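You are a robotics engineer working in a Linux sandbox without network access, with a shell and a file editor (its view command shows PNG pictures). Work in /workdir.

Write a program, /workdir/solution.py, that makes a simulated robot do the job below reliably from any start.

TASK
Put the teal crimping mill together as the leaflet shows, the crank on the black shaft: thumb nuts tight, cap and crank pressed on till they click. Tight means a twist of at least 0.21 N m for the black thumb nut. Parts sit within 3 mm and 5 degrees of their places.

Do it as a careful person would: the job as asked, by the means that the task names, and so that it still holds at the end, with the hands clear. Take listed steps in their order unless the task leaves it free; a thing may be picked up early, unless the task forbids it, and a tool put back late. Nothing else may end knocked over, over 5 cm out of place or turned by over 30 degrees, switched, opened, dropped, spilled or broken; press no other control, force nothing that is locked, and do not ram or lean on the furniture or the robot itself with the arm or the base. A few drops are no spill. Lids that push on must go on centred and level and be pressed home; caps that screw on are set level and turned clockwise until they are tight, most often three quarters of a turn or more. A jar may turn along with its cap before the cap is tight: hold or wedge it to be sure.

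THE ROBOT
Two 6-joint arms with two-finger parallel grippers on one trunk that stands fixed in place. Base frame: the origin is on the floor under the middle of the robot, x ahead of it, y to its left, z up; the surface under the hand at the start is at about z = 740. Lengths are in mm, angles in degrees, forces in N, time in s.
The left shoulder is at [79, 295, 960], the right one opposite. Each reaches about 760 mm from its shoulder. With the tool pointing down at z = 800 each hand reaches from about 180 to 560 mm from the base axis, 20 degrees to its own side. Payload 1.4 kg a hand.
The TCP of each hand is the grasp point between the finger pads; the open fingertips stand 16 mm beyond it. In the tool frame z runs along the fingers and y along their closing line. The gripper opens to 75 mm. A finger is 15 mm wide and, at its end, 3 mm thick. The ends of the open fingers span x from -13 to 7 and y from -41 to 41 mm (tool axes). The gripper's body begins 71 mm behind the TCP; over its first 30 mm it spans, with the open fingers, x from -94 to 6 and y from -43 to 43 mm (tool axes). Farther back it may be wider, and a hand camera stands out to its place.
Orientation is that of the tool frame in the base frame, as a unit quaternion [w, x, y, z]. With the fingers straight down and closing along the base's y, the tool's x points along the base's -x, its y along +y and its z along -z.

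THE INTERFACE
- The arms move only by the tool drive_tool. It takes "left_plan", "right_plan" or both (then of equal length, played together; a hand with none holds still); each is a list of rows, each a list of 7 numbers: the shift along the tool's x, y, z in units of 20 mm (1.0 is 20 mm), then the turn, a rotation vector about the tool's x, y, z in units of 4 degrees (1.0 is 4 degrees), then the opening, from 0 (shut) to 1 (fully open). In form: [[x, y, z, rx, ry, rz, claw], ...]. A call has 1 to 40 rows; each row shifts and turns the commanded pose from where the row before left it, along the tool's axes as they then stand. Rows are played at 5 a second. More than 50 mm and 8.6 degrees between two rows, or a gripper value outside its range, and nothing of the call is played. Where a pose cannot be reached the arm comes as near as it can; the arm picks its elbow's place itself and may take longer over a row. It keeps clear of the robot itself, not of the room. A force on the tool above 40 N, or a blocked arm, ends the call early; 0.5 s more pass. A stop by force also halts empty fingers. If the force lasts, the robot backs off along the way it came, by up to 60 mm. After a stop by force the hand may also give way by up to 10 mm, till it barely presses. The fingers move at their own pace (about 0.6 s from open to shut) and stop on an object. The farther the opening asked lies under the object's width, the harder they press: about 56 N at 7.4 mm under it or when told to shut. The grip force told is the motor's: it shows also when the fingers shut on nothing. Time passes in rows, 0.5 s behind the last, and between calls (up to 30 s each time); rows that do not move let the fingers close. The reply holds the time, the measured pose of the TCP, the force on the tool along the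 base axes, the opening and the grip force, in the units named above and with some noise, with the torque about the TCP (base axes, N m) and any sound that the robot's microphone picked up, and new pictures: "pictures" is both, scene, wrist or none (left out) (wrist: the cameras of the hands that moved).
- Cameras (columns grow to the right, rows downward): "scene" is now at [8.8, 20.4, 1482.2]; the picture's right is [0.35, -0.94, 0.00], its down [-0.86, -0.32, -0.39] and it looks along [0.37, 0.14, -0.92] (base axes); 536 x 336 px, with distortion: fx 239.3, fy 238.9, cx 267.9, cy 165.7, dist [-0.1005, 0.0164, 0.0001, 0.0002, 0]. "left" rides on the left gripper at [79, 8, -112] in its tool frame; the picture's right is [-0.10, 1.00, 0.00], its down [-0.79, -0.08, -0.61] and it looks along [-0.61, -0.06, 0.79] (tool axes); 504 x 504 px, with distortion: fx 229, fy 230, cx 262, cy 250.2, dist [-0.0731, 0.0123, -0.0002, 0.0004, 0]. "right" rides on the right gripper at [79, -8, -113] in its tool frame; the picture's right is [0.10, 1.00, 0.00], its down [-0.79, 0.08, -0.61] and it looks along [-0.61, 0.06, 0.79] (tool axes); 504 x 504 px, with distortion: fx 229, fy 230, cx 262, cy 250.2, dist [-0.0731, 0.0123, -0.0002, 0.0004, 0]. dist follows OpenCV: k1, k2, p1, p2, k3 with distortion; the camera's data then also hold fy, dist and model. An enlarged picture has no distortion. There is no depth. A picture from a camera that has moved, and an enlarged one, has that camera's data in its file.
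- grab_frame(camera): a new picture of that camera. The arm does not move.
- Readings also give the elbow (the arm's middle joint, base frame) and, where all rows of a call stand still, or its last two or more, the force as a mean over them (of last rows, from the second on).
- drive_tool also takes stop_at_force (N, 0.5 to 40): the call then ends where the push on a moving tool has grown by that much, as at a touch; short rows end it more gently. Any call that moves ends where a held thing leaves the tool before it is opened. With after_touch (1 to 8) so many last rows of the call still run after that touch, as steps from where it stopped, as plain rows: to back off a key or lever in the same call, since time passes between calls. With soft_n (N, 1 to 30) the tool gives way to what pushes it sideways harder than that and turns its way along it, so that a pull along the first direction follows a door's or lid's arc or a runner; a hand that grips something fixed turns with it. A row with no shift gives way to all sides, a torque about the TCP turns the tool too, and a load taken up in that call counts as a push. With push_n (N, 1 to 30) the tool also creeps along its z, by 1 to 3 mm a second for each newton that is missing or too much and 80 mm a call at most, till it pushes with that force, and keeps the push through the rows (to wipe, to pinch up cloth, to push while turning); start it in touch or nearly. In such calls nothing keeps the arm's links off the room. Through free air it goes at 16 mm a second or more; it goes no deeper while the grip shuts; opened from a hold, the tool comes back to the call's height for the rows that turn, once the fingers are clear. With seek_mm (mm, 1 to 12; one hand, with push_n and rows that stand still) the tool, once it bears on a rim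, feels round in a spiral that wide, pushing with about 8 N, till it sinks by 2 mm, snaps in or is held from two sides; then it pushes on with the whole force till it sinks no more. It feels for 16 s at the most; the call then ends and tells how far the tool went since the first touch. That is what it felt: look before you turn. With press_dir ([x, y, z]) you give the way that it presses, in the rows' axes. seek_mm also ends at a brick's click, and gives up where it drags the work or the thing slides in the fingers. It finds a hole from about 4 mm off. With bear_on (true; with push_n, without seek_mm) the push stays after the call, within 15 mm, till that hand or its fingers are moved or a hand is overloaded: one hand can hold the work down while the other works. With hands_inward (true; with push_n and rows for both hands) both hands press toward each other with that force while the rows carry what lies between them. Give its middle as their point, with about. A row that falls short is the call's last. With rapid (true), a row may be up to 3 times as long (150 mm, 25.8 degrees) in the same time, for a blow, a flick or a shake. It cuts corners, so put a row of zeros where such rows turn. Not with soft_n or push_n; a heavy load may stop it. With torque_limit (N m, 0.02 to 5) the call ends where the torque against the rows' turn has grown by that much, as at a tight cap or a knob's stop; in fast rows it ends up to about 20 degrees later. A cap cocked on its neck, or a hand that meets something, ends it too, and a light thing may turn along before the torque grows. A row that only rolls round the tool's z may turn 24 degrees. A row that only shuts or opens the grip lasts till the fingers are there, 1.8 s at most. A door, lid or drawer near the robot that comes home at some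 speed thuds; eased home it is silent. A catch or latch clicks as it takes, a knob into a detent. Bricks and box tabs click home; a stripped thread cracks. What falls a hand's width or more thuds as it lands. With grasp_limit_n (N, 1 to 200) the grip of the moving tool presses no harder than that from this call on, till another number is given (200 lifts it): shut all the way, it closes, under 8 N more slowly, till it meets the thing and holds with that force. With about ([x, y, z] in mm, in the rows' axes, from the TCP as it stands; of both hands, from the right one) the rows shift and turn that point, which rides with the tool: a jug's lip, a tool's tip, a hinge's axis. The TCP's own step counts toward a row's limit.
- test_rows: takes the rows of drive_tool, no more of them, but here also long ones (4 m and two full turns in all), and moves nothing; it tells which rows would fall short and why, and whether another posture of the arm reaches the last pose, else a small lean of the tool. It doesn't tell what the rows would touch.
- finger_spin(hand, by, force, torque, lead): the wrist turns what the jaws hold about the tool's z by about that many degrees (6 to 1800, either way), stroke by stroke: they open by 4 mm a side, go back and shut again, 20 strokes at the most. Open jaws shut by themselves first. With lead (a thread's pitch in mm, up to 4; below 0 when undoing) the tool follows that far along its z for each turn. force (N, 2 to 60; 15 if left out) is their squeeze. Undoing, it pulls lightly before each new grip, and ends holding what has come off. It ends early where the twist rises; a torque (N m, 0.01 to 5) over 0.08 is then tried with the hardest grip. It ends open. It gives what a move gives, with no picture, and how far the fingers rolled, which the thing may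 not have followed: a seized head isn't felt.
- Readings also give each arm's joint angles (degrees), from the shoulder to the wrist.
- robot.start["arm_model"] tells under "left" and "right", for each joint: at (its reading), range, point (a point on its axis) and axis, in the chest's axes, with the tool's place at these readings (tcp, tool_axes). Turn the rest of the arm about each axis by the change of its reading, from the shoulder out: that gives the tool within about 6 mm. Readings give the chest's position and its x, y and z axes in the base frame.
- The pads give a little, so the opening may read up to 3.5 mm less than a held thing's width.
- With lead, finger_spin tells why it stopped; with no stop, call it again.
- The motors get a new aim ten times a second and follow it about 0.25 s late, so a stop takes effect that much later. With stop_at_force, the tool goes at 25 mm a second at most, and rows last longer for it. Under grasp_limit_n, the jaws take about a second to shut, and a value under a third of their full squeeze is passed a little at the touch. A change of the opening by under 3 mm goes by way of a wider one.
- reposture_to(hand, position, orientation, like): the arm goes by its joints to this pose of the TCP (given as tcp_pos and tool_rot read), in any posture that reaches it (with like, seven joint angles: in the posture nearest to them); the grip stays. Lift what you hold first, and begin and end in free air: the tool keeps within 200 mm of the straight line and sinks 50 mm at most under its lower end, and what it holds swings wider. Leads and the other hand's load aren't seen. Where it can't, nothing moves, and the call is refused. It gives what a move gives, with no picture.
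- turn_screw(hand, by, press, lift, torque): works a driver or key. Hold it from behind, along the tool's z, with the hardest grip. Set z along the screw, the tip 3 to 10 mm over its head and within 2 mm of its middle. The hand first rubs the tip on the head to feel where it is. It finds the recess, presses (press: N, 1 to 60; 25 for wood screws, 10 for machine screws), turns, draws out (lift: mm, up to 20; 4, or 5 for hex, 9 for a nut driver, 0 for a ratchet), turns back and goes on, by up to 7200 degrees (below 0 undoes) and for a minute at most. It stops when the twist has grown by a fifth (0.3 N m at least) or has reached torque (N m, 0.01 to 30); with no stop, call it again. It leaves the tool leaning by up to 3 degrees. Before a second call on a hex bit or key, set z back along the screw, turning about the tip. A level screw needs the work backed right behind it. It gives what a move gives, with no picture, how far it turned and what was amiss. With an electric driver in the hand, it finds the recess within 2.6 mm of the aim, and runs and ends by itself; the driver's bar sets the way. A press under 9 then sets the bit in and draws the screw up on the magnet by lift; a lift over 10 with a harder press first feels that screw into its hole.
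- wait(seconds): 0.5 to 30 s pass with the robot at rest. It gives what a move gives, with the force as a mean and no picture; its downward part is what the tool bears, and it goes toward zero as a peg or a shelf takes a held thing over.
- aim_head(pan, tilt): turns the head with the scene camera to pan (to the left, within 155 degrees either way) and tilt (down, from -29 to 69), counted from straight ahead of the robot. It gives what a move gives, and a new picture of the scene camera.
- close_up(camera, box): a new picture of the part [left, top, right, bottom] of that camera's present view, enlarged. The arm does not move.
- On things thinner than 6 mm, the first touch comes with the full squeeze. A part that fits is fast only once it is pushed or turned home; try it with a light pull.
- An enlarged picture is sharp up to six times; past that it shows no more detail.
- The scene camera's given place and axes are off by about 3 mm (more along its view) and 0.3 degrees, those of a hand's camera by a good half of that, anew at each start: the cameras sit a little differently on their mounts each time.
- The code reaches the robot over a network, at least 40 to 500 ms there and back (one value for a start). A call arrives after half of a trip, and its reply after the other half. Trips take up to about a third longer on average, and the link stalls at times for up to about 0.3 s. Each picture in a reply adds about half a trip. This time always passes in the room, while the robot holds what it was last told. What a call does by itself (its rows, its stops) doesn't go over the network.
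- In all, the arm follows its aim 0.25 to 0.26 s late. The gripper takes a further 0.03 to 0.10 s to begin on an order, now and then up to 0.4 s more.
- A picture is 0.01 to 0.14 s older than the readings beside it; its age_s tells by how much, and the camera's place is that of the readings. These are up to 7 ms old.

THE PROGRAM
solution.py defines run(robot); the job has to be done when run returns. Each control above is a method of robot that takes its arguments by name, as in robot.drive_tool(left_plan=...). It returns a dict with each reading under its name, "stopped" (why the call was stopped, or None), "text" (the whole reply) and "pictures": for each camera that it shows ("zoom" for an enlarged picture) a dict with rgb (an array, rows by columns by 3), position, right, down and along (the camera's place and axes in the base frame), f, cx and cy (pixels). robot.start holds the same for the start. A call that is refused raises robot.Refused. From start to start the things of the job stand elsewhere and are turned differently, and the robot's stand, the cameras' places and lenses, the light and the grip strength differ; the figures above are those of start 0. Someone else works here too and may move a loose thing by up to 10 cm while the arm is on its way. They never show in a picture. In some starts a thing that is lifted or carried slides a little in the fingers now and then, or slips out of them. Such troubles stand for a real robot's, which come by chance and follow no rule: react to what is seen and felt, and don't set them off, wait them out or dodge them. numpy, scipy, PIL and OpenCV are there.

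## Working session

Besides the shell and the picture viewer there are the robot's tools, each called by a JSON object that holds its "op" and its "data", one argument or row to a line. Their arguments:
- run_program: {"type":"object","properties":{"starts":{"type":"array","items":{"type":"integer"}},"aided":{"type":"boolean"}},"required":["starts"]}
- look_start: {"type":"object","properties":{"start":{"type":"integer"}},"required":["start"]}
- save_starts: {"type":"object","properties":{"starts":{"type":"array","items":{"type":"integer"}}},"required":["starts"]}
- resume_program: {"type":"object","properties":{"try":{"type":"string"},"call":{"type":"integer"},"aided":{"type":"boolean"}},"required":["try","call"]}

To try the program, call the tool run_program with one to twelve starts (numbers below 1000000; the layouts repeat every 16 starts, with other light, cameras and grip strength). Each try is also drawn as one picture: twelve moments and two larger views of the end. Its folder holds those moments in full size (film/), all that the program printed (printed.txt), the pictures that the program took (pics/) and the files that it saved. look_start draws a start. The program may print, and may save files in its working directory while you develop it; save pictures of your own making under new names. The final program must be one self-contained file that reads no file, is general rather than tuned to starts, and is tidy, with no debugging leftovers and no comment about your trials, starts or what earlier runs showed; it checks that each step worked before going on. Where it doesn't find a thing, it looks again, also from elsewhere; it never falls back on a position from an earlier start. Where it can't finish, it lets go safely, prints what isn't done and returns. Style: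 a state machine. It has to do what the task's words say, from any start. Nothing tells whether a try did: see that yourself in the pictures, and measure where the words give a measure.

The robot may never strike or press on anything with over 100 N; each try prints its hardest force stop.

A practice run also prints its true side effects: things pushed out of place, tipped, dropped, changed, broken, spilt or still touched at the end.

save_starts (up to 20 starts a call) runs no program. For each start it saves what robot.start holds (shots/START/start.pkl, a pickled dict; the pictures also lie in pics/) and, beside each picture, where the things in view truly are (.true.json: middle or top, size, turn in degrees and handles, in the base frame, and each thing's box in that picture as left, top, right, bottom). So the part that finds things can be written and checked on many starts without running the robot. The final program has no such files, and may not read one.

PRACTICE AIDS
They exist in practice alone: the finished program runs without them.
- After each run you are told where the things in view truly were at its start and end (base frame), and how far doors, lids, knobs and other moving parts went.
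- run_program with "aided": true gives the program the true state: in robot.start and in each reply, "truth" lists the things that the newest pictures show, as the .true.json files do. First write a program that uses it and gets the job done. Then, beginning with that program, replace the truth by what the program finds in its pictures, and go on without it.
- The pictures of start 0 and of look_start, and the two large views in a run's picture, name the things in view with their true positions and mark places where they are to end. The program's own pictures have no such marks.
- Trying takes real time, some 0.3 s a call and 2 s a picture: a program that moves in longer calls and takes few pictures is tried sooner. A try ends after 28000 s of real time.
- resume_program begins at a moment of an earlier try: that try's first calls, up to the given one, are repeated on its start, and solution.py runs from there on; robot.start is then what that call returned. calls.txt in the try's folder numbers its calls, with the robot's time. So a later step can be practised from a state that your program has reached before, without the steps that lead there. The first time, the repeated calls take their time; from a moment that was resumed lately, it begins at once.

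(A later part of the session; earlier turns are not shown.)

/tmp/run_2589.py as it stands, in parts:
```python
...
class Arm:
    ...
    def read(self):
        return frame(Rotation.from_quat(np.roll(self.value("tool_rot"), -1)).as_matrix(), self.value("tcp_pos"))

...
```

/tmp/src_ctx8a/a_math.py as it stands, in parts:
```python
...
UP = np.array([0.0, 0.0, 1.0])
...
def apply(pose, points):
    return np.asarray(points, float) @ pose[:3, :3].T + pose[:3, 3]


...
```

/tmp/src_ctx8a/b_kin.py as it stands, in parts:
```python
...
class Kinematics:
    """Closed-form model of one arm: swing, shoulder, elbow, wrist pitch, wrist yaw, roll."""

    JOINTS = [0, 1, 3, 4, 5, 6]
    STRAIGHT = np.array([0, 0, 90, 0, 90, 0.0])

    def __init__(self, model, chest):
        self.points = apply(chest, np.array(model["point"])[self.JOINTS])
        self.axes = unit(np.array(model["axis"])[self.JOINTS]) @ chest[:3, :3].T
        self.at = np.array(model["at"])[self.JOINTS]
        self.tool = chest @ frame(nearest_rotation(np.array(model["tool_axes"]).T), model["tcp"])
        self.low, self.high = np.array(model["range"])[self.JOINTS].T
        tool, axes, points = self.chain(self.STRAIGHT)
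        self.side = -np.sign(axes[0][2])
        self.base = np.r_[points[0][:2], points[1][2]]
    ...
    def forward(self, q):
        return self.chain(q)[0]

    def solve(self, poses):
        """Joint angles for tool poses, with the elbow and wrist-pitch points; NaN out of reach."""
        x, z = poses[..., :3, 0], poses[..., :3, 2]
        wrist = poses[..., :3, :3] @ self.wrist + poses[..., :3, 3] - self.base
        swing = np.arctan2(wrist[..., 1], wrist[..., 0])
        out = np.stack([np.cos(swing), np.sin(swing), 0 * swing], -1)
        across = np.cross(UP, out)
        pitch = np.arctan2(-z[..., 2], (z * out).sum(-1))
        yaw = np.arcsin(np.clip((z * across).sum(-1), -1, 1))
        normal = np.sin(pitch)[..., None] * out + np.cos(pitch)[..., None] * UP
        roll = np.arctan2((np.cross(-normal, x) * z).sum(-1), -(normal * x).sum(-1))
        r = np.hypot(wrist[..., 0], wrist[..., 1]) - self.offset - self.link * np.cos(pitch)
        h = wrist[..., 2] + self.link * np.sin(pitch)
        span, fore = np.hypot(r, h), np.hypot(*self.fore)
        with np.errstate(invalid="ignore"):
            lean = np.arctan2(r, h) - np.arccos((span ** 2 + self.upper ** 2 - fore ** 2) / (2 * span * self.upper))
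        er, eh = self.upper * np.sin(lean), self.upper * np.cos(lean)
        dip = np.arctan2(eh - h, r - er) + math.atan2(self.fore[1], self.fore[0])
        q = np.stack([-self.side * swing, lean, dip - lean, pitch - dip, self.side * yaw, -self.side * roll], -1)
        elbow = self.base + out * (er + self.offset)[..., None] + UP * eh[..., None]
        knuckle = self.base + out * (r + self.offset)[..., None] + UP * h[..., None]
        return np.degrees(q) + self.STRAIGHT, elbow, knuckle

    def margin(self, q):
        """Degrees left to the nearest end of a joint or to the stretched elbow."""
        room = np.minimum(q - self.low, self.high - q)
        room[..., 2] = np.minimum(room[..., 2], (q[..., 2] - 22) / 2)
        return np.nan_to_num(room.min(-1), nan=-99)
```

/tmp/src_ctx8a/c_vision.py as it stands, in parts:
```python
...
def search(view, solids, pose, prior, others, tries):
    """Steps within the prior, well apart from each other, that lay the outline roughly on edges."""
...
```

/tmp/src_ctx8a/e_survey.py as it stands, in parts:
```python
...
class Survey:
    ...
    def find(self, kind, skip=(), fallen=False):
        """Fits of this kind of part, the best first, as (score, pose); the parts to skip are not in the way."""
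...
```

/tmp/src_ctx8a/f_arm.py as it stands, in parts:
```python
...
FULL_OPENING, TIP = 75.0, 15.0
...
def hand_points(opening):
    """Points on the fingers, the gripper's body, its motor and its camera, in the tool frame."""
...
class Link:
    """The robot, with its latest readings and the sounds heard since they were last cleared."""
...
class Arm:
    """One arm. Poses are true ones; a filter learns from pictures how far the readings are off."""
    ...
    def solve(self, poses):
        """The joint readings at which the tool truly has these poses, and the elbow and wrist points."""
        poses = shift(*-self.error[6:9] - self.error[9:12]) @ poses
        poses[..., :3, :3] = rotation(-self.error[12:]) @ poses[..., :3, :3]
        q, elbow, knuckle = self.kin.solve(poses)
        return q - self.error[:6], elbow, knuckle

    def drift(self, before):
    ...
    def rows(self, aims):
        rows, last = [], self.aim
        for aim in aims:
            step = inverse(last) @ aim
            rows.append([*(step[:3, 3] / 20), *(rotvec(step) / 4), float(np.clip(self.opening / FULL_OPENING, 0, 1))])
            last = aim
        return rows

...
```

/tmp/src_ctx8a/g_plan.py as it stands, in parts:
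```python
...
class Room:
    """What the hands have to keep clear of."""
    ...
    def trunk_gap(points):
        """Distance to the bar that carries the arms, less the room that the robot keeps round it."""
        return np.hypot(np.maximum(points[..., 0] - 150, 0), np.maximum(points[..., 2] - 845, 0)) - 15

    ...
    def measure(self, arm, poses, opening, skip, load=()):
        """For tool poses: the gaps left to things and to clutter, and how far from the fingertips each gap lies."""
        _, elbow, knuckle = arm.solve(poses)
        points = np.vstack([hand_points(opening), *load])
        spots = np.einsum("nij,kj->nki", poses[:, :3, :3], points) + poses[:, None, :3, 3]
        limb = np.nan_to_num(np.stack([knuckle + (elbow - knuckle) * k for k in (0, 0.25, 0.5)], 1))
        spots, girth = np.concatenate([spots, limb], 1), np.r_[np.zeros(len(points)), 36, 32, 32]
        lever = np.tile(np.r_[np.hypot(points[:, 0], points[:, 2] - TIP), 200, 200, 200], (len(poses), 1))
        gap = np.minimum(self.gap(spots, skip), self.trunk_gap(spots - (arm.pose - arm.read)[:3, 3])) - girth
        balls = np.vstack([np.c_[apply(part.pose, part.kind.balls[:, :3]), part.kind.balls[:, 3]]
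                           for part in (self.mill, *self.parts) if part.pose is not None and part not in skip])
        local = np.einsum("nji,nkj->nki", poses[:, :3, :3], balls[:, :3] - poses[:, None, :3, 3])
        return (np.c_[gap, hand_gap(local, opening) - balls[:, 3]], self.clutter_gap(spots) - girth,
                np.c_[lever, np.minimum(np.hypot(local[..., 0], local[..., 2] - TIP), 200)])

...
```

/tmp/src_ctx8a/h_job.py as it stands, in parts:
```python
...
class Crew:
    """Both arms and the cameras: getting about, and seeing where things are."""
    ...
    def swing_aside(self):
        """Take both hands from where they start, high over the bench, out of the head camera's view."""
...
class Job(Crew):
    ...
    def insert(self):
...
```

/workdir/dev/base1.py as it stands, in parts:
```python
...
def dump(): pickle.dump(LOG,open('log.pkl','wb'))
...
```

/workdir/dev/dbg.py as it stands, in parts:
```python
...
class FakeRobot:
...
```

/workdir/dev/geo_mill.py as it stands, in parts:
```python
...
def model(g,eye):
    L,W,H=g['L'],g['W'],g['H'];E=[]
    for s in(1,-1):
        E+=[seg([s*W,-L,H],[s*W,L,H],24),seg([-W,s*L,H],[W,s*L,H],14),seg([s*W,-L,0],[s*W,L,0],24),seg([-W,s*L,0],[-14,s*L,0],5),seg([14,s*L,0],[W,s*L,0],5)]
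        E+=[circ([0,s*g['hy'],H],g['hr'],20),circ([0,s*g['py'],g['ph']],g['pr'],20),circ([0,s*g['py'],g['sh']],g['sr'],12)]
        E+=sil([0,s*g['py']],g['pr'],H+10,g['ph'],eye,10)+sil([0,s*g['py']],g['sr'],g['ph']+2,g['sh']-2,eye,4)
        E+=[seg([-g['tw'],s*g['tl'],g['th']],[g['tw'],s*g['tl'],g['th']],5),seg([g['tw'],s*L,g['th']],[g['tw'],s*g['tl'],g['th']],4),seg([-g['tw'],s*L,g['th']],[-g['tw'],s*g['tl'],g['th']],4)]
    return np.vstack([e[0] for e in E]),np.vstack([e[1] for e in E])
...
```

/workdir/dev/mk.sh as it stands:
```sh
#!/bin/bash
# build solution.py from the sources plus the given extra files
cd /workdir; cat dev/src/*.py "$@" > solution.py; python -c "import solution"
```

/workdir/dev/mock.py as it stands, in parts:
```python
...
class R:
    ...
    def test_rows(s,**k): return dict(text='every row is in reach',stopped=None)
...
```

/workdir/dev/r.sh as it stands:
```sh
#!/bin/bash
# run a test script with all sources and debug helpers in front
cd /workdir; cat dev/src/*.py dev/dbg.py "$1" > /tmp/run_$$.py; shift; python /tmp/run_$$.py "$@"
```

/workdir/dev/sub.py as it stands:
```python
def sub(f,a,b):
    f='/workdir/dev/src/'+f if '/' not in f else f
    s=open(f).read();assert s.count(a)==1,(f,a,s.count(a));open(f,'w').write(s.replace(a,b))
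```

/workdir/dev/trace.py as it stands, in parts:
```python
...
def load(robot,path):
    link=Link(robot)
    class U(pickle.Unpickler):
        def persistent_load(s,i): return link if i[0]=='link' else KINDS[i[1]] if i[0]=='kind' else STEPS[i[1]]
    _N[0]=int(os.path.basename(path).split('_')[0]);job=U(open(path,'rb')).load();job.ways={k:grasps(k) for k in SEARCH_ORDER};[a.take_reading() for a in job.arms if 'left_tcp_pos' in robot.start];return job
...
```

```bash
cd /workdir
python - <<'E'
import sys;sys.path.insert(0,'/workdir/dev')
from sub import sub
sub('b_kin.py','''        """Joint angles for tool poses, with the elbow and wrist-pitch points; NaN out of reach."""''','''        """Joint angles for tool poses (NaN out of reach), and the middles of the balls that cover wrist and forearm."""''')
sub('b_kin.py','''        elbow = self.base + out * (er + self.offset)[..., None] + UP * eh[..., None]
        knuckle = self.base + out * (r + self.offset)[..., None] + UP * h[..., None]
        return np.degrees(q) + self.STRAIGHT, elbow, knuckle
''','''        elbow = out * (er + self.offset)[..., None] + UP * eh[..., None]
        knuckle = out * (r + self.offset)[..., None] + UP * h[..., None]
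        balls = [wrist + 45 * normal, wrist + 72 * normal, *(knuckle + (elbow - knuckle) * k for k in (0, 0.25, 0.5))]
        return np.degrees(q) + self.STRAIGHT, self.base + np.nan_to_num(np.stack(balls, -2))
''')
sub('b_kin.py','''    STRAIGHT = np.array([0, 0, 90, 0, 90, 0.0])
''','''    STRAIGHT = np.array([0, 0, 90, 0, 90, 0.0])
    GIRTHS = np.array([38, 41, 36, 32, 32])
''')
sub('f_arm.py','''these poses, and the elbow and wrist points."""''','''these poses, and the balls that cover the arm."""''')
sub('f_arm.py','''        q, elbow, knuckle = self.kin.solve(poses)
        return q - self.error[:6], elbow, knuckle
''','''        q, balls = self.kin.solve(poses)
        return q - self.error[:6], balls + self.error[6:9]
''')
sub('g_plan.py','''        _, elbow, knuckle = arm.solve(poses)
        points''','''        points''')
sub('g_plan.py','''        limb = np.nan_to_num(np.stack([knuckle + (elbow - knuckle) * k for k in (0, 0.25, 0.5)], 1))
        spots, girth = np.concatenate([spots, limb], 1), np.r_[np.zeros(len(points)), 36, 32, 32]
        lever = np.tile(np.r_[np.hypot(points[:, 0], points[:, 2] - TIP), 200, 200, 200], (len(poses), 1))
''','''        spots, girth = np.concatenate([spots, arm.solve(poses)[1]], 1), np.r_[np.zeros(len(points)), arm.kin.GIRTHS]
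        lever = np.tile(np.r_[np.hypot(points[:, 0], points[:, 2] - TIP), 200 + 0 * arm.kin.GIRTHS], (len(poses), 1))
''')
E
grep -n "would meet\|out of reach" runs/03[0-3]_*/trace.txt | grep -v "  test" | cut -c1-260
```

```text
runs/030_start6/trace.txt:430:  223 drive_ r n38  F [ 1.3 -1.   1.8] w 38.4 right hand out of reach, approached as far as the arm can: row 29 (row 29: joint 4 at its end (1 is at the shoulder); short by 16.0 mm and 5.0 degrees)
runs/030_start6/trace.txt:433:  !! the right hand was stopped: out of reach
runs/030_start6/trace.txt:436:  225 drive_ r n15  F [-1.9  1.9 -1.8] w 38.4 right hand out of reach, approached as far as the arm can: row 14 (row 14: joint 4 at its end (1 is at the shoulder); short by 10.0 mm and 3.0 degrees)
runs/030_start6/trace.txt:438:  !! the right hand was stopped: out of reach
runs/030_start6/trace.txt:441:  227 drive_ r n12  F [-1.4  1.4 -1.8] w 38.4 right hand out of reach, approached as far as the arm can: row 11 (row 11: joint 4 at its end (1 is at the shoulder); short by 7.0 mm and 2.0 degrees)
runs/030_start6/trace.txt:444:  !! the right hand was stopped: out of reach
runs/030_start6/trace.txt:447:  229 drive_ r n12  F [ 0.8 -0.7  1.1] w 38.4 right hand out of reach, approached as far as the arm can: row 11 (row 11: joint 4 at its end (1 is at the shoulder); short by 10.0 mm and 2.0 degrees)
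runs/030_start6/trace.txt:449:  !! the right hand was stopped: out of reach
runs/030_start6/trace.txt:452:  231 drive_ r n11  F [-1.5  0.1 -0.2] w 38.4 right hand out of reach, approached as far as the arm can: row 10 (row 10: joint 4 at its end (1 is at the shoulder); short by 10.0 mm and 3.0 degrees)
runs/030_start6/trace.txt:454:  !! the right hand was stopped: out of reach
runs/030_start6/trace.txt:457:  233 drive_ r n11  F [ 0.7 -0.1  0. ] w 38.4 right hand out of reach, approached as far as the arm can: row 10 (row 10: joint 4 at its end (1 is at the shoulder); short by 10.0 mm and 2.0 degrees)
runs/030_start6/trace.txt:459:  !! the right hand was stopped: out of reach
runs/030_start6/trace.txt:462:  235 drive_ r n10  F [-0.5  0.   0.4] w 38.4 right hand out of reach, approached as far as the arm can: row 9 (row 9: joint 4 at its end (1 is at the shoulder); short by 7.0 mm and 2.0 degrees)
runs/030_start6/trace.txt:464:  !! the right hand was stopped: out of reach
runs/030_start6/trace.txt:467:  237 drive_ r n10  F [ 0.8 -0.9  1.1] w 38.4 right hand out of reach, approached as far as the arm can: row 9 (row 9: joint 4 at its end (1 is at the shoulder); short by 10.0 mm and 3.0 degrees)
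runs/030_start6/trace.txt:469:  !! the right hand was stopped: out of reach
runs/030_start6/trace.txt:472:  239 drive_ r n10  F [-0.6  0.4  0.2] w 38.4 right hand out of reach, approached as far as the arm can: row 9 (row 9: joint 4 at its end (1 is at the shoulder); short by 10.0 mm and 3.0 degrees)
runs/030_start6/trace.txt:474:  !! the right hand was stopped: out of reach
runs/030_start6/trace.txt:477:  241 drive_ r n9  F [ 1.5 -1.1  0.3] w 38.4 right hand out of reach, approached as far as the arm can: row 8 (row 8: joint 4 at its end (1 is at the shoulder); short by 7.0 mm and 2.0 degrees)
runs/030_start6/trace.txt:479:  !! the right hand was stopped: out of reach
runs/030_start6/trace.txt:482:  243 drive_ r n8  F [ 2.  -1.7  2. ] w 38.4 right hand out of reach, approached as far as the arm can: row 7 (row 7: joint 4 at its end (1 is at the shoulder); short by 3.0 mm and 1.0 degrees)
runs/030_start6/trace.txt:484:  !! the right hand was stopped: out of reach
runs/030_start6/trace.txt:485:  245 drive_ r n8  F [-0.2  0.   0.7] w 38.4 right hand out of reach, approached as far as the arm can: row 7 (row 7: joint 4 at its end (1 is at the shoulder); short by 11.0 mm and 3.0 degrees)
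runs/033_start4/trace.txt:2097:  1013 drive_ r n1  F [-0.1 -0.7  0. ] w 15.9 right hand out of reach, approached as far as the arm can: row 1 (row 1: joint 4 at its end (1 is at the shoulder); short by 8.0 mm and 1.0 degrees)
runs/033_start4/trace.txt:2100:  !! the right hand was stopped: out of reach
runs/033_start5/trace.txt:2038:  922 drive_ l n40  F [ 0.6  0.6 -0.7] w 14.6 left hand out of reach, approached as far as the arm can: row 39 (row 39: the arm would meet the robot's body; short by 4.0 mm and 2.0 degrees)
runs/033_start5/trace.txt:2041:  !! the left hand was stopped: out of reach
runs/033_start5/trace.txt:2121:  963 drive_ l n1  F [-0.1 -0.2  0. ] w 14.7 left hand out of reach, approached as far as the arm can: row 1 (row 1: the arm would meet the robot's body; short by 6.0 mm and 5.0 degrees)
runs/033_start5/trace.txt:2124:  !! the left hand was stopped: out of reach
```

```bash
cd /workdir; sed -n 2030,2048p runs/033_start5/trace.txt | cut -c1-200; sed -n 2112,2128p runs/033_start5/trace.txt | cut -c1-200;  sed -n 2088,2102p runs/033_start4/trace.txt | cut -c1-200; cat dev/exp_tumble.py
```

```text
grasp [918] t=1857 shaft cap (left)
  919 drive_ l n1 {'grasp_limit_n': 200} F [ 0.2 -0.2 -0.3] w 14.6
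  920 drive_ l n6  F [ 0.2 -0.3 -1. ] w 14.6
    921_1 sight_grip sup 0.81 n26 d [ 0.2  0.   0.6  0.  -0.  -0. ]
    921_2 sight_grip sup 0.80 n26 d [ 0.2  0.   0.7  0.4 -0.   0. ]
    = off target [-103.6   97.6  -80.8    0.2   -0.1    0. ] grip [ 0.3 -0.2 -0.9  0.3  0.2 -0.1]
    truth [375.0, 201.0, 776.0] tilt 0 yaw -103.0 z [769.0, 783.0] believed [374.4 201.3 777. ]
carry [921] t=1860 shaft cap (left)
  922 drive_ l n40  F [ 0.6  0.6 -0.7] w 14.6 left hand out of reach, approached as far as the arm can: row 39 (row 39: the arm would meet the robot's body; short by 4.0 mm and 2.0 degrees)
  923 drive_ l n8  F [ 0.5 -0.2 -0.6] w 14.6
      residual [-0.2  3.6 -4.2 -0.2  0.6  0.1] sag [ 0.1 -0.6 -0.6  1.4 -0.2  0.9]
  !! the left hand was stopped: out of reach
recover [923] t=1872 shaft cap (left)
  924 wait r n0 {'seconds': 0.5} F [ 0.  -0.2 -0.5] w 74.8
    = off target [ 24.  160.6  83.3  50.8 -34.6 -14.5] grip [ 0.3 -0.2 -0.9  0.3  0.2 -0.1]
    truth [336.0, 156.0, 823.0] tilt 62 yaw 125.0 z [810.0, 835.0] believed [334.2 156.5 826.2]
put_down [924] t=1873 shaft cap (left)
  925 drive_ l n26  F [-0.9  0.4 -0.4] w 14.6
      residual [ 0.8 -2.8  0.6 -0.3 -0.6 -0.6] sag [ 0.4 -0.6 -0.7  0.9  0.1  0.6]
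  960 drive_ l n6  F [ 0.2 -0.1 -1.9] w 14.7
      residual [ 2.8 -3.9  0.3 -0.4 -0.4 -0.4] sag [ 0.4 -0.1 -1.1  0.5  0.4  0.2]
    961_1 sight_grip sup 0.83 n26 d [-1.7  1.2  1.1  0.  -0.   0. ]
    961_2 sight_grip sup 0.83 n26 d [-1.5  1.1  1.  -0.3 -0.4 -0.2]
    = off target [-169.  -100.5  -80.2    0.3    0.4    0. ] grip [ 1.3 -0.2 -1.5 -0.1 -0.3  0. ]
    truth [311.0, 5.0, 776.0] tilt 1 yaw -142.0 z [769.0, 782.0] believed [309.1   3.2 777.6]
carry [961] t=1939 shaft cap (left)
  962 drive_ l n30  F [ 1.2  0.  -0.3] w 14.7
      residual [ 0.3 -1.6  7.2  3.9 -0.4 -2.3] sag [ 0.8 -0.2 -1.   1.9  2.4 -2.3]
  963 drive_ l n1  F [-0.1 -0.2  0. ] w 14.7 left hand out of reach, approached as far as the arm can: row 1 (row 1: the arm would meet the robot's body; short by 6.0 mm and 5.0 degrees)
  964 drive_ l n8  F [-0.1  0.7 -1.2] w 14.7
      residual [ -3.3   4.9 -13.1  -3.7   1.1   3.2] sag [ 0.8 -0.2 -1.   1.9  2.4 -2.3]
  !! the left hand was stopped: out of reach
recover [964] t=1950 shaft cap (left)
  965 wait r n0 {'seconds': 0.5} F [0.5 0.3 0.4] w 74.8
    = off target [ 13.5  12.3  82.8  39.8 -40.9  -6.4] grip [ 1.3 -0.2 -1.5 -0.1 -0.3  0. ]
    truth [325.0, 80.0, 822.0] tilt 58 yaw 136.0 z [811.0, 834.0] believed [323.4  80.9 826. ]
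  1009 drive_ r n1 {'grasp_limit_n': 200} F [-0.8  0.2 -0.1] w 16.0
  1010 drive_ r n6  F [ 4.2  2.8 -2.5] w 16.0
    1011_1 sight_grip sup 0.35 n102 d [-1.4 -0.9 -0.3  0.1 -0.  -0. ]
    1011_2 sight_grip sup 0.59 n101 d [ -1.6  -3.9   6.9 -14.7   6.3   1.7]
    = off target [   3.6 -171.7  -66.5  -55.5   94.    39.6] grip [ 6.3 -0.7 -3.2  2.6 15.9 -0.9]
    truth [463.0, -185.0, 780.0] tilt 106 yaw -31.0 z [760.0, 800.0] believed [ 460.5 -195.7  779.4]
carry [1011] t=2011 crank (right)
  1012 drive_ r n23  F [-0.5 -1.6  2.3] w 15.9
      residual [-0.1 -5.1  1.4  0.7 -0.6 -0.4] sag [-0.4  0.1  0.3 -1.4 -0.4 -0.2]
  1013 drive_ r n1  F [-0.1 -0.7  0. ] w 15.9 right hand out of reach, approached as far as the arm can: row 1 (row 1: joint 4 at its end (1 is at the shoulder); short by 8.0 mm and 1.0 degrees)
  1014 drive_ r n8  F [-2.5 -2.1 -0.6] w 15.9
      residual [-3.2  2.9  2.  -0.6  0.4  0.4] sag [-0.4  0.1  0.3 -1.4 -0.4 -0.2]
  !! the right hand was stopped: out of reach
recover [1014] t=2021 crank (right)
  1015 wait r n0 {'seconds': 0.5} F [-0.8 -0.5  0.5] w 15.9

PATIENCE=6
def setup(job):
    rng=np.random.default_rng(int(abs(job.arms[0].lens['position'][0]*1000+job.arms[1].lens['f']*77))%100003)
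    count={};over=set();carry0=Job.carry;plan0=Job.plan
    def plan(self):
        if any(p.pose is not None and p.glimpsed_from is None and p.overturned for p in self.loose()): over.add(self.step.name)
        return plan0(self)
    def carry(self):
        n=self.step.name;k=self.step.kind;arm=self.move.arm
        if (k.small and 'left' in n or k is CRANK) and n not in over and count.get(n,0)<3:
            count[n]=count.get(n,0)+1
            spot=min((p[:3,3] for p in self.room.free_places(arm.part)),key=lambda s:np.linalg.norm(s[:2]-arm.pose[:2,3]))
            best=None
            for yaw in range(0,360,30):
                for lean in (-60,-30,0,45,85):
                    tool=tool_pose((*spot[:2],BENCH+95+rng.uniform(0,25)),yaw,lean)
                    if np.isfinite(self.room.cost(arm,tool[None],40,[arm.part])[0]) and arm.kin.margin(arm.solve(tool)[0])>12:
                        c=(tool@arm.grip)[2,2]+.2*rng.random()
                        if best is None or c<best[0]: best=(c,tool)
            if best:
                self.travel(arm,best[1]);say('  DROP',k.name,apply(arm.pose@arm.grip,k.middle),round(best[0],1))
                arm.set_opening(arm.width+20);arm.set_opening(0);self.troubles=-1;raise Trouble('dropped on purpose')
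        return carry0(self)
    Job.carry=carry;Job.plan=plan
    def screw(self): return self.finish
    Job.screw=screw
    give0=Job.give_up
    def give_up(self):
        if self.step.kind in (NUT,GEAR,CAP):
            say('  !! SKIPPED');self.recover();k=self.step.kind;self.todo=[s for s in self.todo if s.kind is not k];self.troubles=0;self.move=None
            self.room.parts[:]=[p for p in self.room.parts if p.mounted or p.kind is not k];return self.run(self.survey)
        return give0(self)
    Job.give_up=give_up
```

```bash
cd /workdir; cat > /tmp/e.py <<'E'

import pickle
def say(*a): pass
def run(robot):
    c=Crew(robot);c.swing_aside();L=c.arms[0];rng=np.random.default_rng(0);out=[]
    while len(out)<700:
        q=rng.uniform(L.kin.low+3,L.kin.high-3);p=L.kin.forward(q)
        if len(out)%2 and abs(q[4]-90)<45 and q[2]<115: continue
        if not(150<p[0,3]<600 and abs(p[1,3]-100)<400 and 745<p[2,3]<1000 and p[2,2]<0.2) or L.kin.margin(q[None])[0]<3: continue
        if np.abs(L.kin.solve(p)[0]-q).max()>1: continue
        P=apply(p,hand_points(75))
        if Room.trunk_gap(P).min()<0 or P[:,2].min()<740: continue
        aims=[L.kin.forward(k) for k in np.linspace(L.angles,q,21)[1:]]
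        t=robot.test_rows(left_plan=L.rows(aims))['text'];i=t.find('20 (row')
        out.append((q,t[i:i+110] if i>=0 else ''))
    pickle.dump(out,open('log.pkl','wb'))
E
dev/mk.sh /tmp/e.py
```

```text
(no output)
```

{"op": "run_program", "data": {
  "starts": [5],
  "aided": true
}}

```text
start 5: the program ran to its end; ended at 59 s after 701 calls; force stops 0; side effects: none; picture: runs/037_start5/film.png
truly, at the start (base frame, mm): brass bush middle [563.0, 157.0, 749.0], turned -81.0 degrees; silver shafted roller middle [361.0, 64.0, 754.0], turned -107.0 degrees; nylon gear middle [615.0, 91.0, 748.0], turned -6.0 degrees; brass bush middle [579.0, 404.0, 749.0], turned -40.0 degrees; black shafted roller middle [487.0, 290.0, 808.0], turned -58.0 degrees; nylon gear middle [387.0, 167.0, 748.0], turned 36.0 degrees; bridge bar middle [492.0, -149.0, 762.0], turned -79.0 degrees; black thumb nut middle [342.0, -2.0, 748.0], turned -5.0 degrees; black thumb nut middle [574.0, -48.0, 748.0], turned 118.0 degrees; red shaft cap middle [378.0, 118.0, 746.0], turned 86.0 degrees; red crank middle [330.0, -70.0, 749.0], turned -124.0 degrees; parts board middle [466.0, -154.0, 752.0], turned -79.0 degrees; roller block middle [506.0, 260.0, 753.0], turned -58.0 degrees; large petal middle [354.0, -360.0, 767.0], turned 0.0 degrees; large petal middle [354.0, -430.0, 767.0], turned 0.0 degrees; large petal middle [484.0, -360.0, 767.0], turned 0.0 degrees
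truly, at the end (base frame, mm): brass bush middle [563.0, 157.0, 749.0], turned -81.0 degrees; silver shafted roller middle [361.0, 64.0, 754.0], turned -107.0 degrees; nylon gear middle [615.0, 91.0, 748.0], turned -6.0 degrees; brass bush middle [579.0, 404.0, 749.0], turned -40.0 degrees; black shafted roller middle [487.0, 290.0, 808.0], turned -58.0 degrees; nylon gear middle [387.0, 167.0, 748.0], turned 36.0 degrees; bridge bar middle [492.0, -149.0, 762.0], turned -79.0 degrees; black thumb nut middle [342.0, -2.0, 748.0], turned -5.0 degrees; black thumb nut middle [574.0, -48.0, 748.0], turned 118.0 degrees; red shaft cap middle [378.0, 118.0, 746.0], turned 86.0 degrees; red crank middle [330.0, -70.0, 749.0], turned -124.0 degrees; name plate middle [348.0, 565.0, 769.0], turned -90.0 degrees; large petal middle [354.0, -570.0, 767.0], turned 0.0 degrees; large petal middle [354.0, -500.0, 767.0], turned 0.0 degrees; slotted block middle [348.0, 565.0, 749.0], turned -90.0 degrees; petal drying bar middle [323.0, -465.0, 750.0], turned -90.0 degrees
```

```bash
cd /workdir; cat > /tmp/t5.py <<'E'
out=pickle.load(open('/workdir/runs/037_start5/log.pkl','rb'))
arm=Arm(Link(FakeRobot(5)),'left');K=arm.kin
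print(K.low,K.high,collections.Counter(t[9:40] for q,t in out))
def seg(p,a,b):
    t=np.clip((p-a)@(b-a)/((b-a)@(b-a)),0,1);return np.linalg.norm(p-(a+t[:,None]*(b-a)),axis=1)
rows=[]
for q,t in out:
    p=K.forward(q);B=K.solve(p)[1];kn=B[2];el=kn+(B[4]-kn)*2;H=hand_points(75);P=apply(p,H);cam=apply(p,np.array([(79.,0,-114)]))
    base=K.base
    rows.append(('body' in t,seg(cam,kn,el).min(),seg(P,base,el).min(),seg(P,base,base-90*UP).min(),Room.trunk_gap(P).min(),(Room.trunk_gap(B)-K.GIRTHS).min(),*q))
R=np.array(rows);bad=R[:,0]>0
np.set_printoptions(precision=0,suppress=True)
print('camfore upper base trunk limbtrunk q');print(R[bad][np.argsort(R[bad][:,1])][:,1:])
for c in (1,2,3): print(c,np.sort(R[~bad,c])[:12])
E
dev/r.sh /tmp/t5.py
```

```text
[-148.  -88.    2.  -88.    2. -118.] [173. 118. 175.  88. 178. 118.] Counter({'': 629, '0: the arm would meet the robot': 20, '5: the arm would meet the robot': 11, '3: the arm would meet the robot': 9, '2: the arm would meet the robot': 8, '9: the arm would meet the robot': 8, '7: the arm would meet the robot': 4, '1: the arm would meet the robot': 4, '4: the arm would meet the robot': 3, '6: the arm would meet the robot': 2, '8: the arm would meet the robot': 2})
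camfore upper base trunk limbtrunk q
[[  72.   94.   70.    1.  -45.   45.   38.  154.   61.  168.  -45.]
 [  72.   47.   56.   22.  -28. -115.   16.  163.   67.    6.   26.]
 [  77.   20.   22.   41.   15.  -57.  -18.  172.   78.   20.   37.]
 [  80.   41.   42.   23.    7.  125.   -2.  166.   78.  172.  -83.]
 [  85.   35.   78.   29.  -15.  113.   17.  158.   80.  174.   -2.]
 [  96.   43.   47.   43.   69.  -24.  -35.  164.   84.   18.  109.]
 [  99.   40.   40.   44.  145.   80.  -81.  168.   55.  155.  -84.]
 [ 102.  146.  146.   38.   86.  106.    2.  137.   58.  154.  -98.]
 [ 103.   48.   51.   28.  100.  -47.  -39.  161.   71.   37.   31.]
 [ 104.   41.   43.   17.   43.  129.  -15.  161.   73.  141.  -24.]
 [ 106.   36.   36.   37.  149. -113.  -68.  160.   76.   44.   35.]
 [ 107.   23.   23.   13.   46.   57.  -33.  168.   79.  152. -106.]
 [ 107.   29.   79.   48.   65.  -79.  -10.  151.   76.   17.   -3.]
 [ 108.  205.  237.    4.   65.  103.   18.  126.   40.  149.  -74.]
 [ 109.   29.   33.   14.   -9.  -54.    6.  166.   75.   27.    1.]
 [ 112.   60.   54.    5.   -7.  -56.   19.  146.   74.   49.   30.]
 [ 114.   32.   48.   47.  107.  -60.  -38.  159.   67.   27.    9.]
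 [ 114.   46.   34.   43.   95.  -31.  -38.  163.   66.   36.   82.]
 [ 115.   20.   13.    1.   -1. -126.   -0.  167.   75.   50.   41.]
 [ 119.   10.    7.    3.   55.  -96.  -46.  171.   79.   39.   90.]
 [ 121.  101.  115.    1.   17.   48.   39.  144.   23.  164.  -31.]
 [ 123.   29.   61.   67.  211.  -98.  -53.  146.   72.   50.    6.]
 [ 125.   14.   33.   22.   49.  -77.  -17.  160.   77.   30.  -12.]
 [ 125.   27.   80.   67.  113.   29.   -1.  141.   79.  145.   15.]
 [ 128.   52.   51.   91.  167.   16.  -34.  148.   74.  133.  -83.]
 [ 131.   28.   28.   35.   57.  -78.  -38.  168.   79.   19.  -20.]
 [ 134.   66.   94.    1.   60.  -34.   37.  134.   65.   46.    4.]
 [ 134.   28.   55.   74.  238.  -58.  -64.  142.   71.   75.   12.]
 [ 136.   20.   14.   50.  126.   52.  -54.  161.   75.  128.  -87.]
 [ 138.    9.   11.    8.  -25.  -72.   19.  170.   72.   54.  100.]
 [ 138.   21.   44.   46.   65.   72.  -19.  158.   68.  162.   13.]
 [ 138.   23.   12.   12.   35.  -55.  -18.  165.   83.   53.  108.]
 [ 140.   25.   30.   42.  120.   58.  -40.  155.   79.  126. -113.]
 [ 142.  201.  205.   29.  141.  100.    9.  136.  -12.  149.  -27.]
 [ 143.   27.   34.   28.   44. -104.  -24.  165.   80.   25.  -28.]
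 [ 144.  280.  372.    5.   -2.   71.   52.  119.  -64.  122.  -74.]
 [ 150.   51.   39.   15.   33.   47.    8.  163.   10.  167.   -8.]
 [ 150.   20.    4.    3.   38. -109.   -9.  158.   80.   72.   66.]
 [ 152.   28.   32.    4.   -5.   65.    4.  166.   76.  152.   29.]
 [ 152.   36.   36.   40.  212.   65.  -63.  151.   60.  103.  -20.]
 [ 154.   32.   22.   33.  132.   18.  -54.  166.   48.  154.    2.]
 [ 158.  149.  149.    1.  111.   56.  -10.  154.   16.  111.  -56.]
 [ 160.   40.   40.  114.  223.  -48.  -66.  148.   45.   60.   12.]
 [ 161.   36.   21.   39.  146.  124.  -70.  164.   59.  165.   19.]
 [ 165.   34.   34.   45.   35.  120.  -24.  168.   76.  170.   39.]
 [ 167.   59.   56.    9.  134.   19.  -15.  148.   65.   99.  -69.]
 [ 168.   24.   23.    8.  149.   -6.  -85.  162.   71.   99.  -96.]
 [ 170.   59.   58.   52.  138.   79.  -24.  155.   27.  172.   14.]
 [ 171.    8.    8.   65.  109.  -52.  -21.  150.   65.   20.  -31.]
 [ 171.   20.    8.   37.  161.   15.  -69.  161.   60.  145.   25.]
 [ 173.   61.   55.   48.  184.   -6.  -61.  163.   30.   82.   26.]
 [ 174.   59.   59.   24.  158.   50.  -75.  166.   49.   93. -102.]
 [ 175.   42.   31.    0.  158.   16.  -53.  157.   66.   92.  -74.]
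 [ 175.   58.   58.   25.  195.   49.  -31.  146.   39.   88.   -2.]
 [ 175.   13.   13.   81.  207.   34.  -72.  149.   66.  123.   36.]
 [ 178.   39.   12.   22.  157.  -11.  -58.  165.   36.  122.   11.]
 [ 179.   30.   30.   30.  183.    2.  -32.  148.   58.  115.   33.]
 [ 182.   83.   78.   12.  163.   57.  -69.  172.   14.  111.   25.]
 [ 185.   49.   38.   15.  165.  -36.  -40.  157.   36.  121.   26.]
 [ 187.   66.   46.    7.  155.   -4.  -70.  170.   30.  158.   31.]
 [ 191.   47.   43.   26.  188.   15.  -71.  155.   68.  109.  102.]
 [ 193.   39.   39.   42.  201.  -28.  -48.  145.   78.   67.  -98.]
 [ 196.   57.   57.   79.  244.    1.  -61.  141.   76.   63.  -97.]
 [ 198.    5.   11.   12.   -6. -132.    2.  171.   78.   56.  -81.]
 [ 199.   79.   79.    7.  147.   60.  -59.  168.   31.  133.   59.]
 [ 203.   16.    8.   22.   32.   90.  -15.  165.   84.  149.   85.]
 [ 204.   61.   61.   28.  115.  -14.  -53.  170.   41.   18. -114.]
 [ 206.   17.   12.   23.   -3.   36.   12.  157.   81.  168.   87.]
 [ 207.   25.   25.   11.    2. -120.   -6.  170.   74.   19.  -81.]
 [ 207.   44.    3.    7.  -24.   53.   19.  154.   68.  164.   80.]
 [ 207.   65.   49.   11.   87.  -41.  -13.  150.   77.   30. -100.]]
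1 [66. 70. 70. 74. 75. 77. 79. 79. 79. 79. 79. 79.]
2 [53. 55. 55. 58. 59. 60. 61. 61. 63. 63. 64. 65.]
3 [53. 56. 60. 61. 61. 62. 63. 65. 65. 66. 66. 68.]
```

```bash
cd /workdir; python - <<'E'
import re,glob,numpy as np
R=[]
for f in sorted(glob.glob('runs/03[123]_*/trace.txt')):
    st='';L=open(f).read().split('\n')
    for i,l in enumerate(L):
        if re.match(r'[a-z_]+ \[',l): st=l.split()[0]
        m=re.search(r'residual \[([^\]]*)\]',l)
        if m:
            d=np.array(m[1].split(),float);R.append((np.linalg.norm(d[:3]),d,st,f[5:15],L[i-1][:60].strip(),L[i+1][:50].strip()))
print(len(R),np.percentile([r[0] for r in R],[50,90,99]))
for r in sorted(R,key=lambda r:-r[0])[:45]: print(round(r[0]),r[1][:3],*r[2:])
E
```

```text
1173 [ 4.17731971  8.88916845 24.77000533]
74 [-69.   21.4  15.9] press 033_start5 1141 drive_ l n22  F [ 0.9 -1.2  0. ] w 0.1 1142 drive_ l n9  F [-4.1  2.6 -1.9] w 0.1
59 [30.8 46.1 20.2] approach 031_start3 614 drive_ l n10  F [-1.  -0.3  1. ] w 32.1 615 drive_ l n8  F [-0.3  0.7  0. ] w 32.1
48 [ 18.1  34.2 -28.6] examine 033_start5 1038 drive_ l n31  F [ 0.2 -1.2  0.4] w 75.0 1039 drive_ l n6  F [ 1.  -1.3  0.3] w 75.0
45 [ 12.9  35.3 -24.4] examine 033_start5 1100 drive_ l n28  F [ 0.6 -0.8  0.7] w 75.0 1101 drive_ l n6  F [ 0.   0.4 -0.5] w 75.0
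45 [43.8  8.4 -0.1] survey 031_start3 647 drive_ l n28  F [0.8 0.9 0.8] w 21.8 648 drive_ l n6  F [-0.4 -1.   0.4] w 21.8
45 [43.5  8.6  4.4] screw 031_start3 486 drive_ l n33  F [1.4 0.4 0.6] w 40.3 487 drive_ l n6  F [0.7 1.4 1.4] w 40.3
44 [  9.  -29.1  32.4] survey 033_start5 1063 drive_ l n30  F [-0.6 -0.6 -1.4] w 10.1 1064 drive_ l n6  F [ 0.5  0.4 -1.5] w 10.1
43 [  1.7  38.9 -18.1] approach 033_start5 994 drive_ l n24  F [-1.3  2.6  0.5] w 31.7 995 drive_ l n6  F [-0.4 -0.5  0.8] w 31.7
32 [25.5 -2.8 19.3] survey 033_start5 973 drive_ l n24  F [ 0.5  0.3 -1.2] w 25.6 974 drive_ l n5  F [-0.4 -0.8 -1.2] w 25.6
30 [ 13.2 -12.4  23.8] carry 032_start3 386 drive_ l n4  F [-1.8  1.6 -0.4] w 6.7 387 drive_ l n4  F [ 2.3 -1.5 -1.6] w 6.7
29 [12.2 24.9  7. ] approach 031_start4 560 drive_ l n12  F [-1.6  4.  -0.2] w 33.7 561 drive_ l n4  F [ 1.6 -3.  -0.3] w 33.7
26 [ -9.1   6.2 -23. ] approach 033_start6 1275 drive_ l n7  F [-2.2  4.1 10.8] w 34.6 1276 drive_ l n4  F [-4.4  5.3 17. ] w 34.6
24 [ -9.2   6.3 -21.8] approach 033_start6 1276 drive_ l n4  F [-4.4  5.3 17. ] w 34.6 !! something holds up the left hand
24 [ 4.7 23.2  5.2] approach 031_start4 605 drive_ l n33  F [ 3.6 -2.1  0.2] w 32.2 606 drive_ l n3  F [-0.7 -0.2 -0.7] w 32.2
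24 [ -1.4 -10.9 -21.6] approach 033_start6 1235 drive_ l n7  F [-3.7  8.  17.7] w 34.5 1236 drive_ l n4  F [-3.5  7.8 23. ] w 34.7
24 [ -4.6   1.3 -23.5] approach 033_start6 1215 drive_ l n7  F [-2.9  5.3 15.4] w 33.4 1216 drive_ l n3  F [-2.4  6.8 21. ] w 33.5
24 [  0.3  -7.1 -22.7] approach 033_start6 1255 drive_ l n7  F [-2.3  2.8 15.4] w 34.8 1256 drive_ l n3  F [-6.   4.8 24.6] w 34.8
24 [ 0.4 10.1 21.4] recover 033_start6 1238 drive_ l n7  F [ 3.2  0.  -1.5] w 34.6 survey [1238] t=2551 crank (right)
24 [-0.9 23.3  3.4] approach 031_start4 515 drive_ l n21  F [ 1.3 -2.8 -0.6] w 33.7 516 drive_ l n3  F [ 0.7 -1.6 -1. ] w 33.7
23 [ -4.9   1.6 -22.5] approach 033_start6 1216 drive_ l n3  F [-2.4  6.8 21. ] w 33.5 !! something holds up the left hand
23 [-4.7 22.4 -2. ] approach 031_start4 676 drive_ l n28  F [0.3 0.4 2.1] w 33.7 677 drive_ l n3  F [ 2.  -0.6 -0.8] w 33.7
23 [  0.1  -6.5 -21.8] approach 033_start6 1256 drive_ l n3  F [-6.   4.8 24.6] w 34.8 !! something holds up the left hand
23 [ 9.5 -8.5 18.8] carry 032_start3 387 drive_ l n4  F [ 2.3 -1.5 -1.6] w 6.7 388 drive_ l n2  F [ 1.  -1.9  2.4] w 6.7
22 [ -5.   -2.3 -21. ] approach 033_start6 1236 drive_ l n4  F [-3.5  7.8 23. ] w 34.7 !! something holds up the left hand
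22 [ 9.2 -1.2 19.5] recover 033_start6 1278 drive_ l n7  F [ 0.3 -0.4 -0.2] w 34.4 survey [1278] t=2637 crank (right)
22 [ 9.2  9.3 17.1] approach 031_start3 529 drive_ l n30  F [ 2.6 -2.3  0. ] w 33.9 530 drive_ l n3  F [ 2.9 -2.8 -0.3] w 33.9
21 [20.4  3.1  4.2] survey 031_start4 639 drive_ l n26  F [1.6 2.6 1.1] w 21.4 640 drive_ l n3  F [-0.6  0.4  0.2] w 21.4
21 [20.3  4.1  2.5] survey 031_start4 548 drive_ l n26  F [-0.3 -0.1  0.9] w 23.8 549 drive_ l n3  F [-1.8 -0.4 -0.8] w 23.8
21 [  9.4 -18.5   1.4] leave 033_start5 1175 drive_ l n35  F [ 0.  -2.4 -1.7] w 27.7 1176 drive_ l n3  F [0.9 0.9 1.1] w 27.7
20 [-1.7  6.5 19.3] recover 033_start6 1258 drive_ l n7  F [-0.1  0.  -0.8] w 34.6 survey [1258] t=2594 crank (right)
20 [ -1.9  -2.1 -20.1] approach 033_start6 1321 drive_ l n6  F [-2.   1.8 12. ] w 34.4 1322 drive_ l n3  F [-3.7  2.  16.4] w 34.3
20 [ 2.4  3.2 19.7] recover 033_start6 1218 drive_ l n7  F [ 1.3  0.  -0.9] w 33.3 survey [1218] t=2512 crank (right)
20 [ -6.7   2.1 -18.7] approach 033_start6 1341 drive_ l n6  F [-2.3  2.   7.8] w 34.3 1342 drive_ l n3  F [-1.5  4.3 11.9] w 34.8
20 [ -0.2  -1.2 -19.8] approach 033_start6 1297 drive_ l n6  F [-0.3  1.4 14.7] w 34.6 1298 drive_ l n3  F [-1.7  1.1 18.6] w 34.6
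20 [17.7  8.2  0.5] screw 031_start4 465 drive_ l n28  F [1.5 1.7 2.2] w 39.4 466 drive_ l n3  F [-2.  -1.3 -1.5] w 39.4
19 [ -2.2  -1.7 -19.2] approach 033_start6 1322 drive_ l n3  F [-3.7  2.  16.4] w 34.3 !! something holds up the left hand
19 [ -6.7   2.6 -17.7] approach 033_start6 1342 drive_ l n3  F [-1.5  4.3 11.9] w 34.8 !! something holds up the left hand
19 [ -0.1  -1.2 -19. ] approach 033_start6 1298 drive_ l n3  F [-1.7  1.1 18.6] w 34.6 !! something holds up the left hand
19 [ 13.2 -13.3   2.1] survey 033_start5 1029 drive_ l n28  F [ 1.5 -0.1  0.2] w 21.5 1030 drive_ l n3  F [0.6 0.  0.5] w 21.5
19 [18.3  2.7  1.7] survey 031_start4 594 drive_ l n28  F [0.3 1.  1.5] w 24.2 595 drive_ l n3  F [-0.5  0.7 -1.5] w 24.2
18 [  7.  -16.6   2.1] carry 033_start5 1005 drive_ l n23  F [-3.3  0.3 -0.5] w 14.8 1006 drive_ l n3  F [-2.2  0.8 -0.3] w 14.8
18 [-1.4  0.8 17.5] recover 033_start6 1300 drive_ l n7  F [-2.5  1.4  0. ] w 34.2 survey [1300] t=2690 crank (right)
17 [16.5  4.9  0.9] leave 031_start4 735 drive_ l n38  F [0.  0.7 0.7] w 27.5 736 drive_ l n3  F [-0.8  0.3 -1. ] w 27.5
17 [ 12.9 -10.1   2.7] carry 031_start3 623 drive_ l n36  F [ 1.2 -0.2  1.1] w 14.9 624 drive_ l n3  F [-0.6  0.9 -1.1] w 14.9
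16 [-0.1  0.4 16.3] recover 033_start6 1324 drive_ l n7  F [ 0.1 -0.6 -0.6] w 34.5 survey [1324] t=2733 crank (right)
```

```bash
cd /workdir; for x in "031_start3 486" "031_start4 465" "033_start5 973"; do set -- $x; n=$(grep -n "^  $2 " runs/$1/trace.txt | cut -d: -f1); echo "== $x"; head -n $((n+3)) runs/$1/trace.txt | grep -v "sup \|truth\|off target\|likeness" | tail -n 34 | cut -c1-190; done
```

```text
== 031_start3 486
== 031_start4 465
== 033_start5 973
  950 drive_ l n1  F [ 0.1  0.8 -1.1] w 31.5
  952 drive_ l n1  F [-1.8  2.3  0. ] w 31.5
  953 drive_ l n1  F [-1.1  1.7 -0.2] w 31.5
  955 drive_ l n3  F [-0.6  0.3  0.8] w 31.5
  956 drive_ l n4  F [ 0.6 -2.   0.3] w 31.5
  957 drive_ l n1  F [-2.1  2.4  2.2] w 31.5
  958 drive_ l n1  F [ 0.8 -1.   0.6] w 31.5
grasp [958] t=1936 shaft cap (left)
  959 drive_ l n1 {'grasp_limit_n': 200} F [ 0.1 -1.4  0.6] w 14.7
  960 drive_ l n6  F [ 0.2 -0.1 -1.9] w 14.7
      residual [ 2.8 -3.9  0.3 -0.4 -0.4 -0.4] sag [ 0.4 -0.1 -1.1  0.5  0.4  0.2]
carry [961] t=1939 shaft cap (left)
  962 drive_ l n30  F [ 1.2  0.  -0.3] w 14.7
      residual [ 0.3 -1.6  7.2  3.9 -0.4 -2.3] sag [ 0.8 -0.2 -1.   1.9  2.4 -2.3]
  963 drive_ l n1  F [-0.1 -0.2  0. ] w 14.7 left hand out of reach, approached as far as the arm can: row 1 (row 1: the arm would meet the robot's body; short by 6.0 mm and 5.0 degrees)
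  964 drive_ l n8  F [-0.1  0.7 -1.2] w 14.7
      residual [ -3.3   4.9 -13.1  -3.7   1.1   3.2] sag [ 0.8 -0.2 -1.   1.9  2.4 -2.3]
  !! the left hand was stopped: out of reach
recover [964] t=1950 shaft cap (left)
  965 wait r n0 {'seconds': 0.5} F [0.5 0.3 0.4] w 74.8
put_down [965] t=1951 shaft cap (left)
  966 drive_ l n28  F [ 0.2 -0.8 -0.4] w 14.7
      residual [ 3.7 -7.2  9.6 -0.   0.1  0.1] sag [ 1.2 -0.3 -3.7  4.9  2.4 -1.8]
  967 drive_ l n2  F [-0.8  1.5 -0.6] w 14.7
  968 drive_ l n6  F [ 0.4 -0.6 -1.3] w 14.7
  969 drive_ l n6  F [-2.3  2.4  8.4] w 14.7
  970 drive_ l n1  F [-0.9  1.5  1.2] w 14.7
  971 drive_ l n1  F [-1.6  1.7  3.6] w 25.7
  972 drive_ l n7  F [ 0.6  0.6 -0.3] w 25.6
survey [972] t=1970 shaft cap (left)
  973 drive_ l n24  F [ 0.5  0.3 -1.2] w 25.6
      residual [25.5 -2.8 19.3  1.6 -4.3 -0.5] sag [ 4.8 -0.7 -7.   4.9  0.9  2. ]
  974 drive_ l n5  F [-0.4 -0.8 -1.2] w 25.6
  975 aim_he r n0 {'pan': 0, 'tilt': 60} F [-0.9  0.1 -0.1] w 74.8grep: runs/031_start3/trace.txt: No such file or directory
head: cannot open 'runs/031_start3/trace.txt' for reading: No such file or directory
grep: runs/031_start4/trace.txt: No such file or directory
head: cannot open 'runs/031_start4/trace.txt' for reading: No such file or directory
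```

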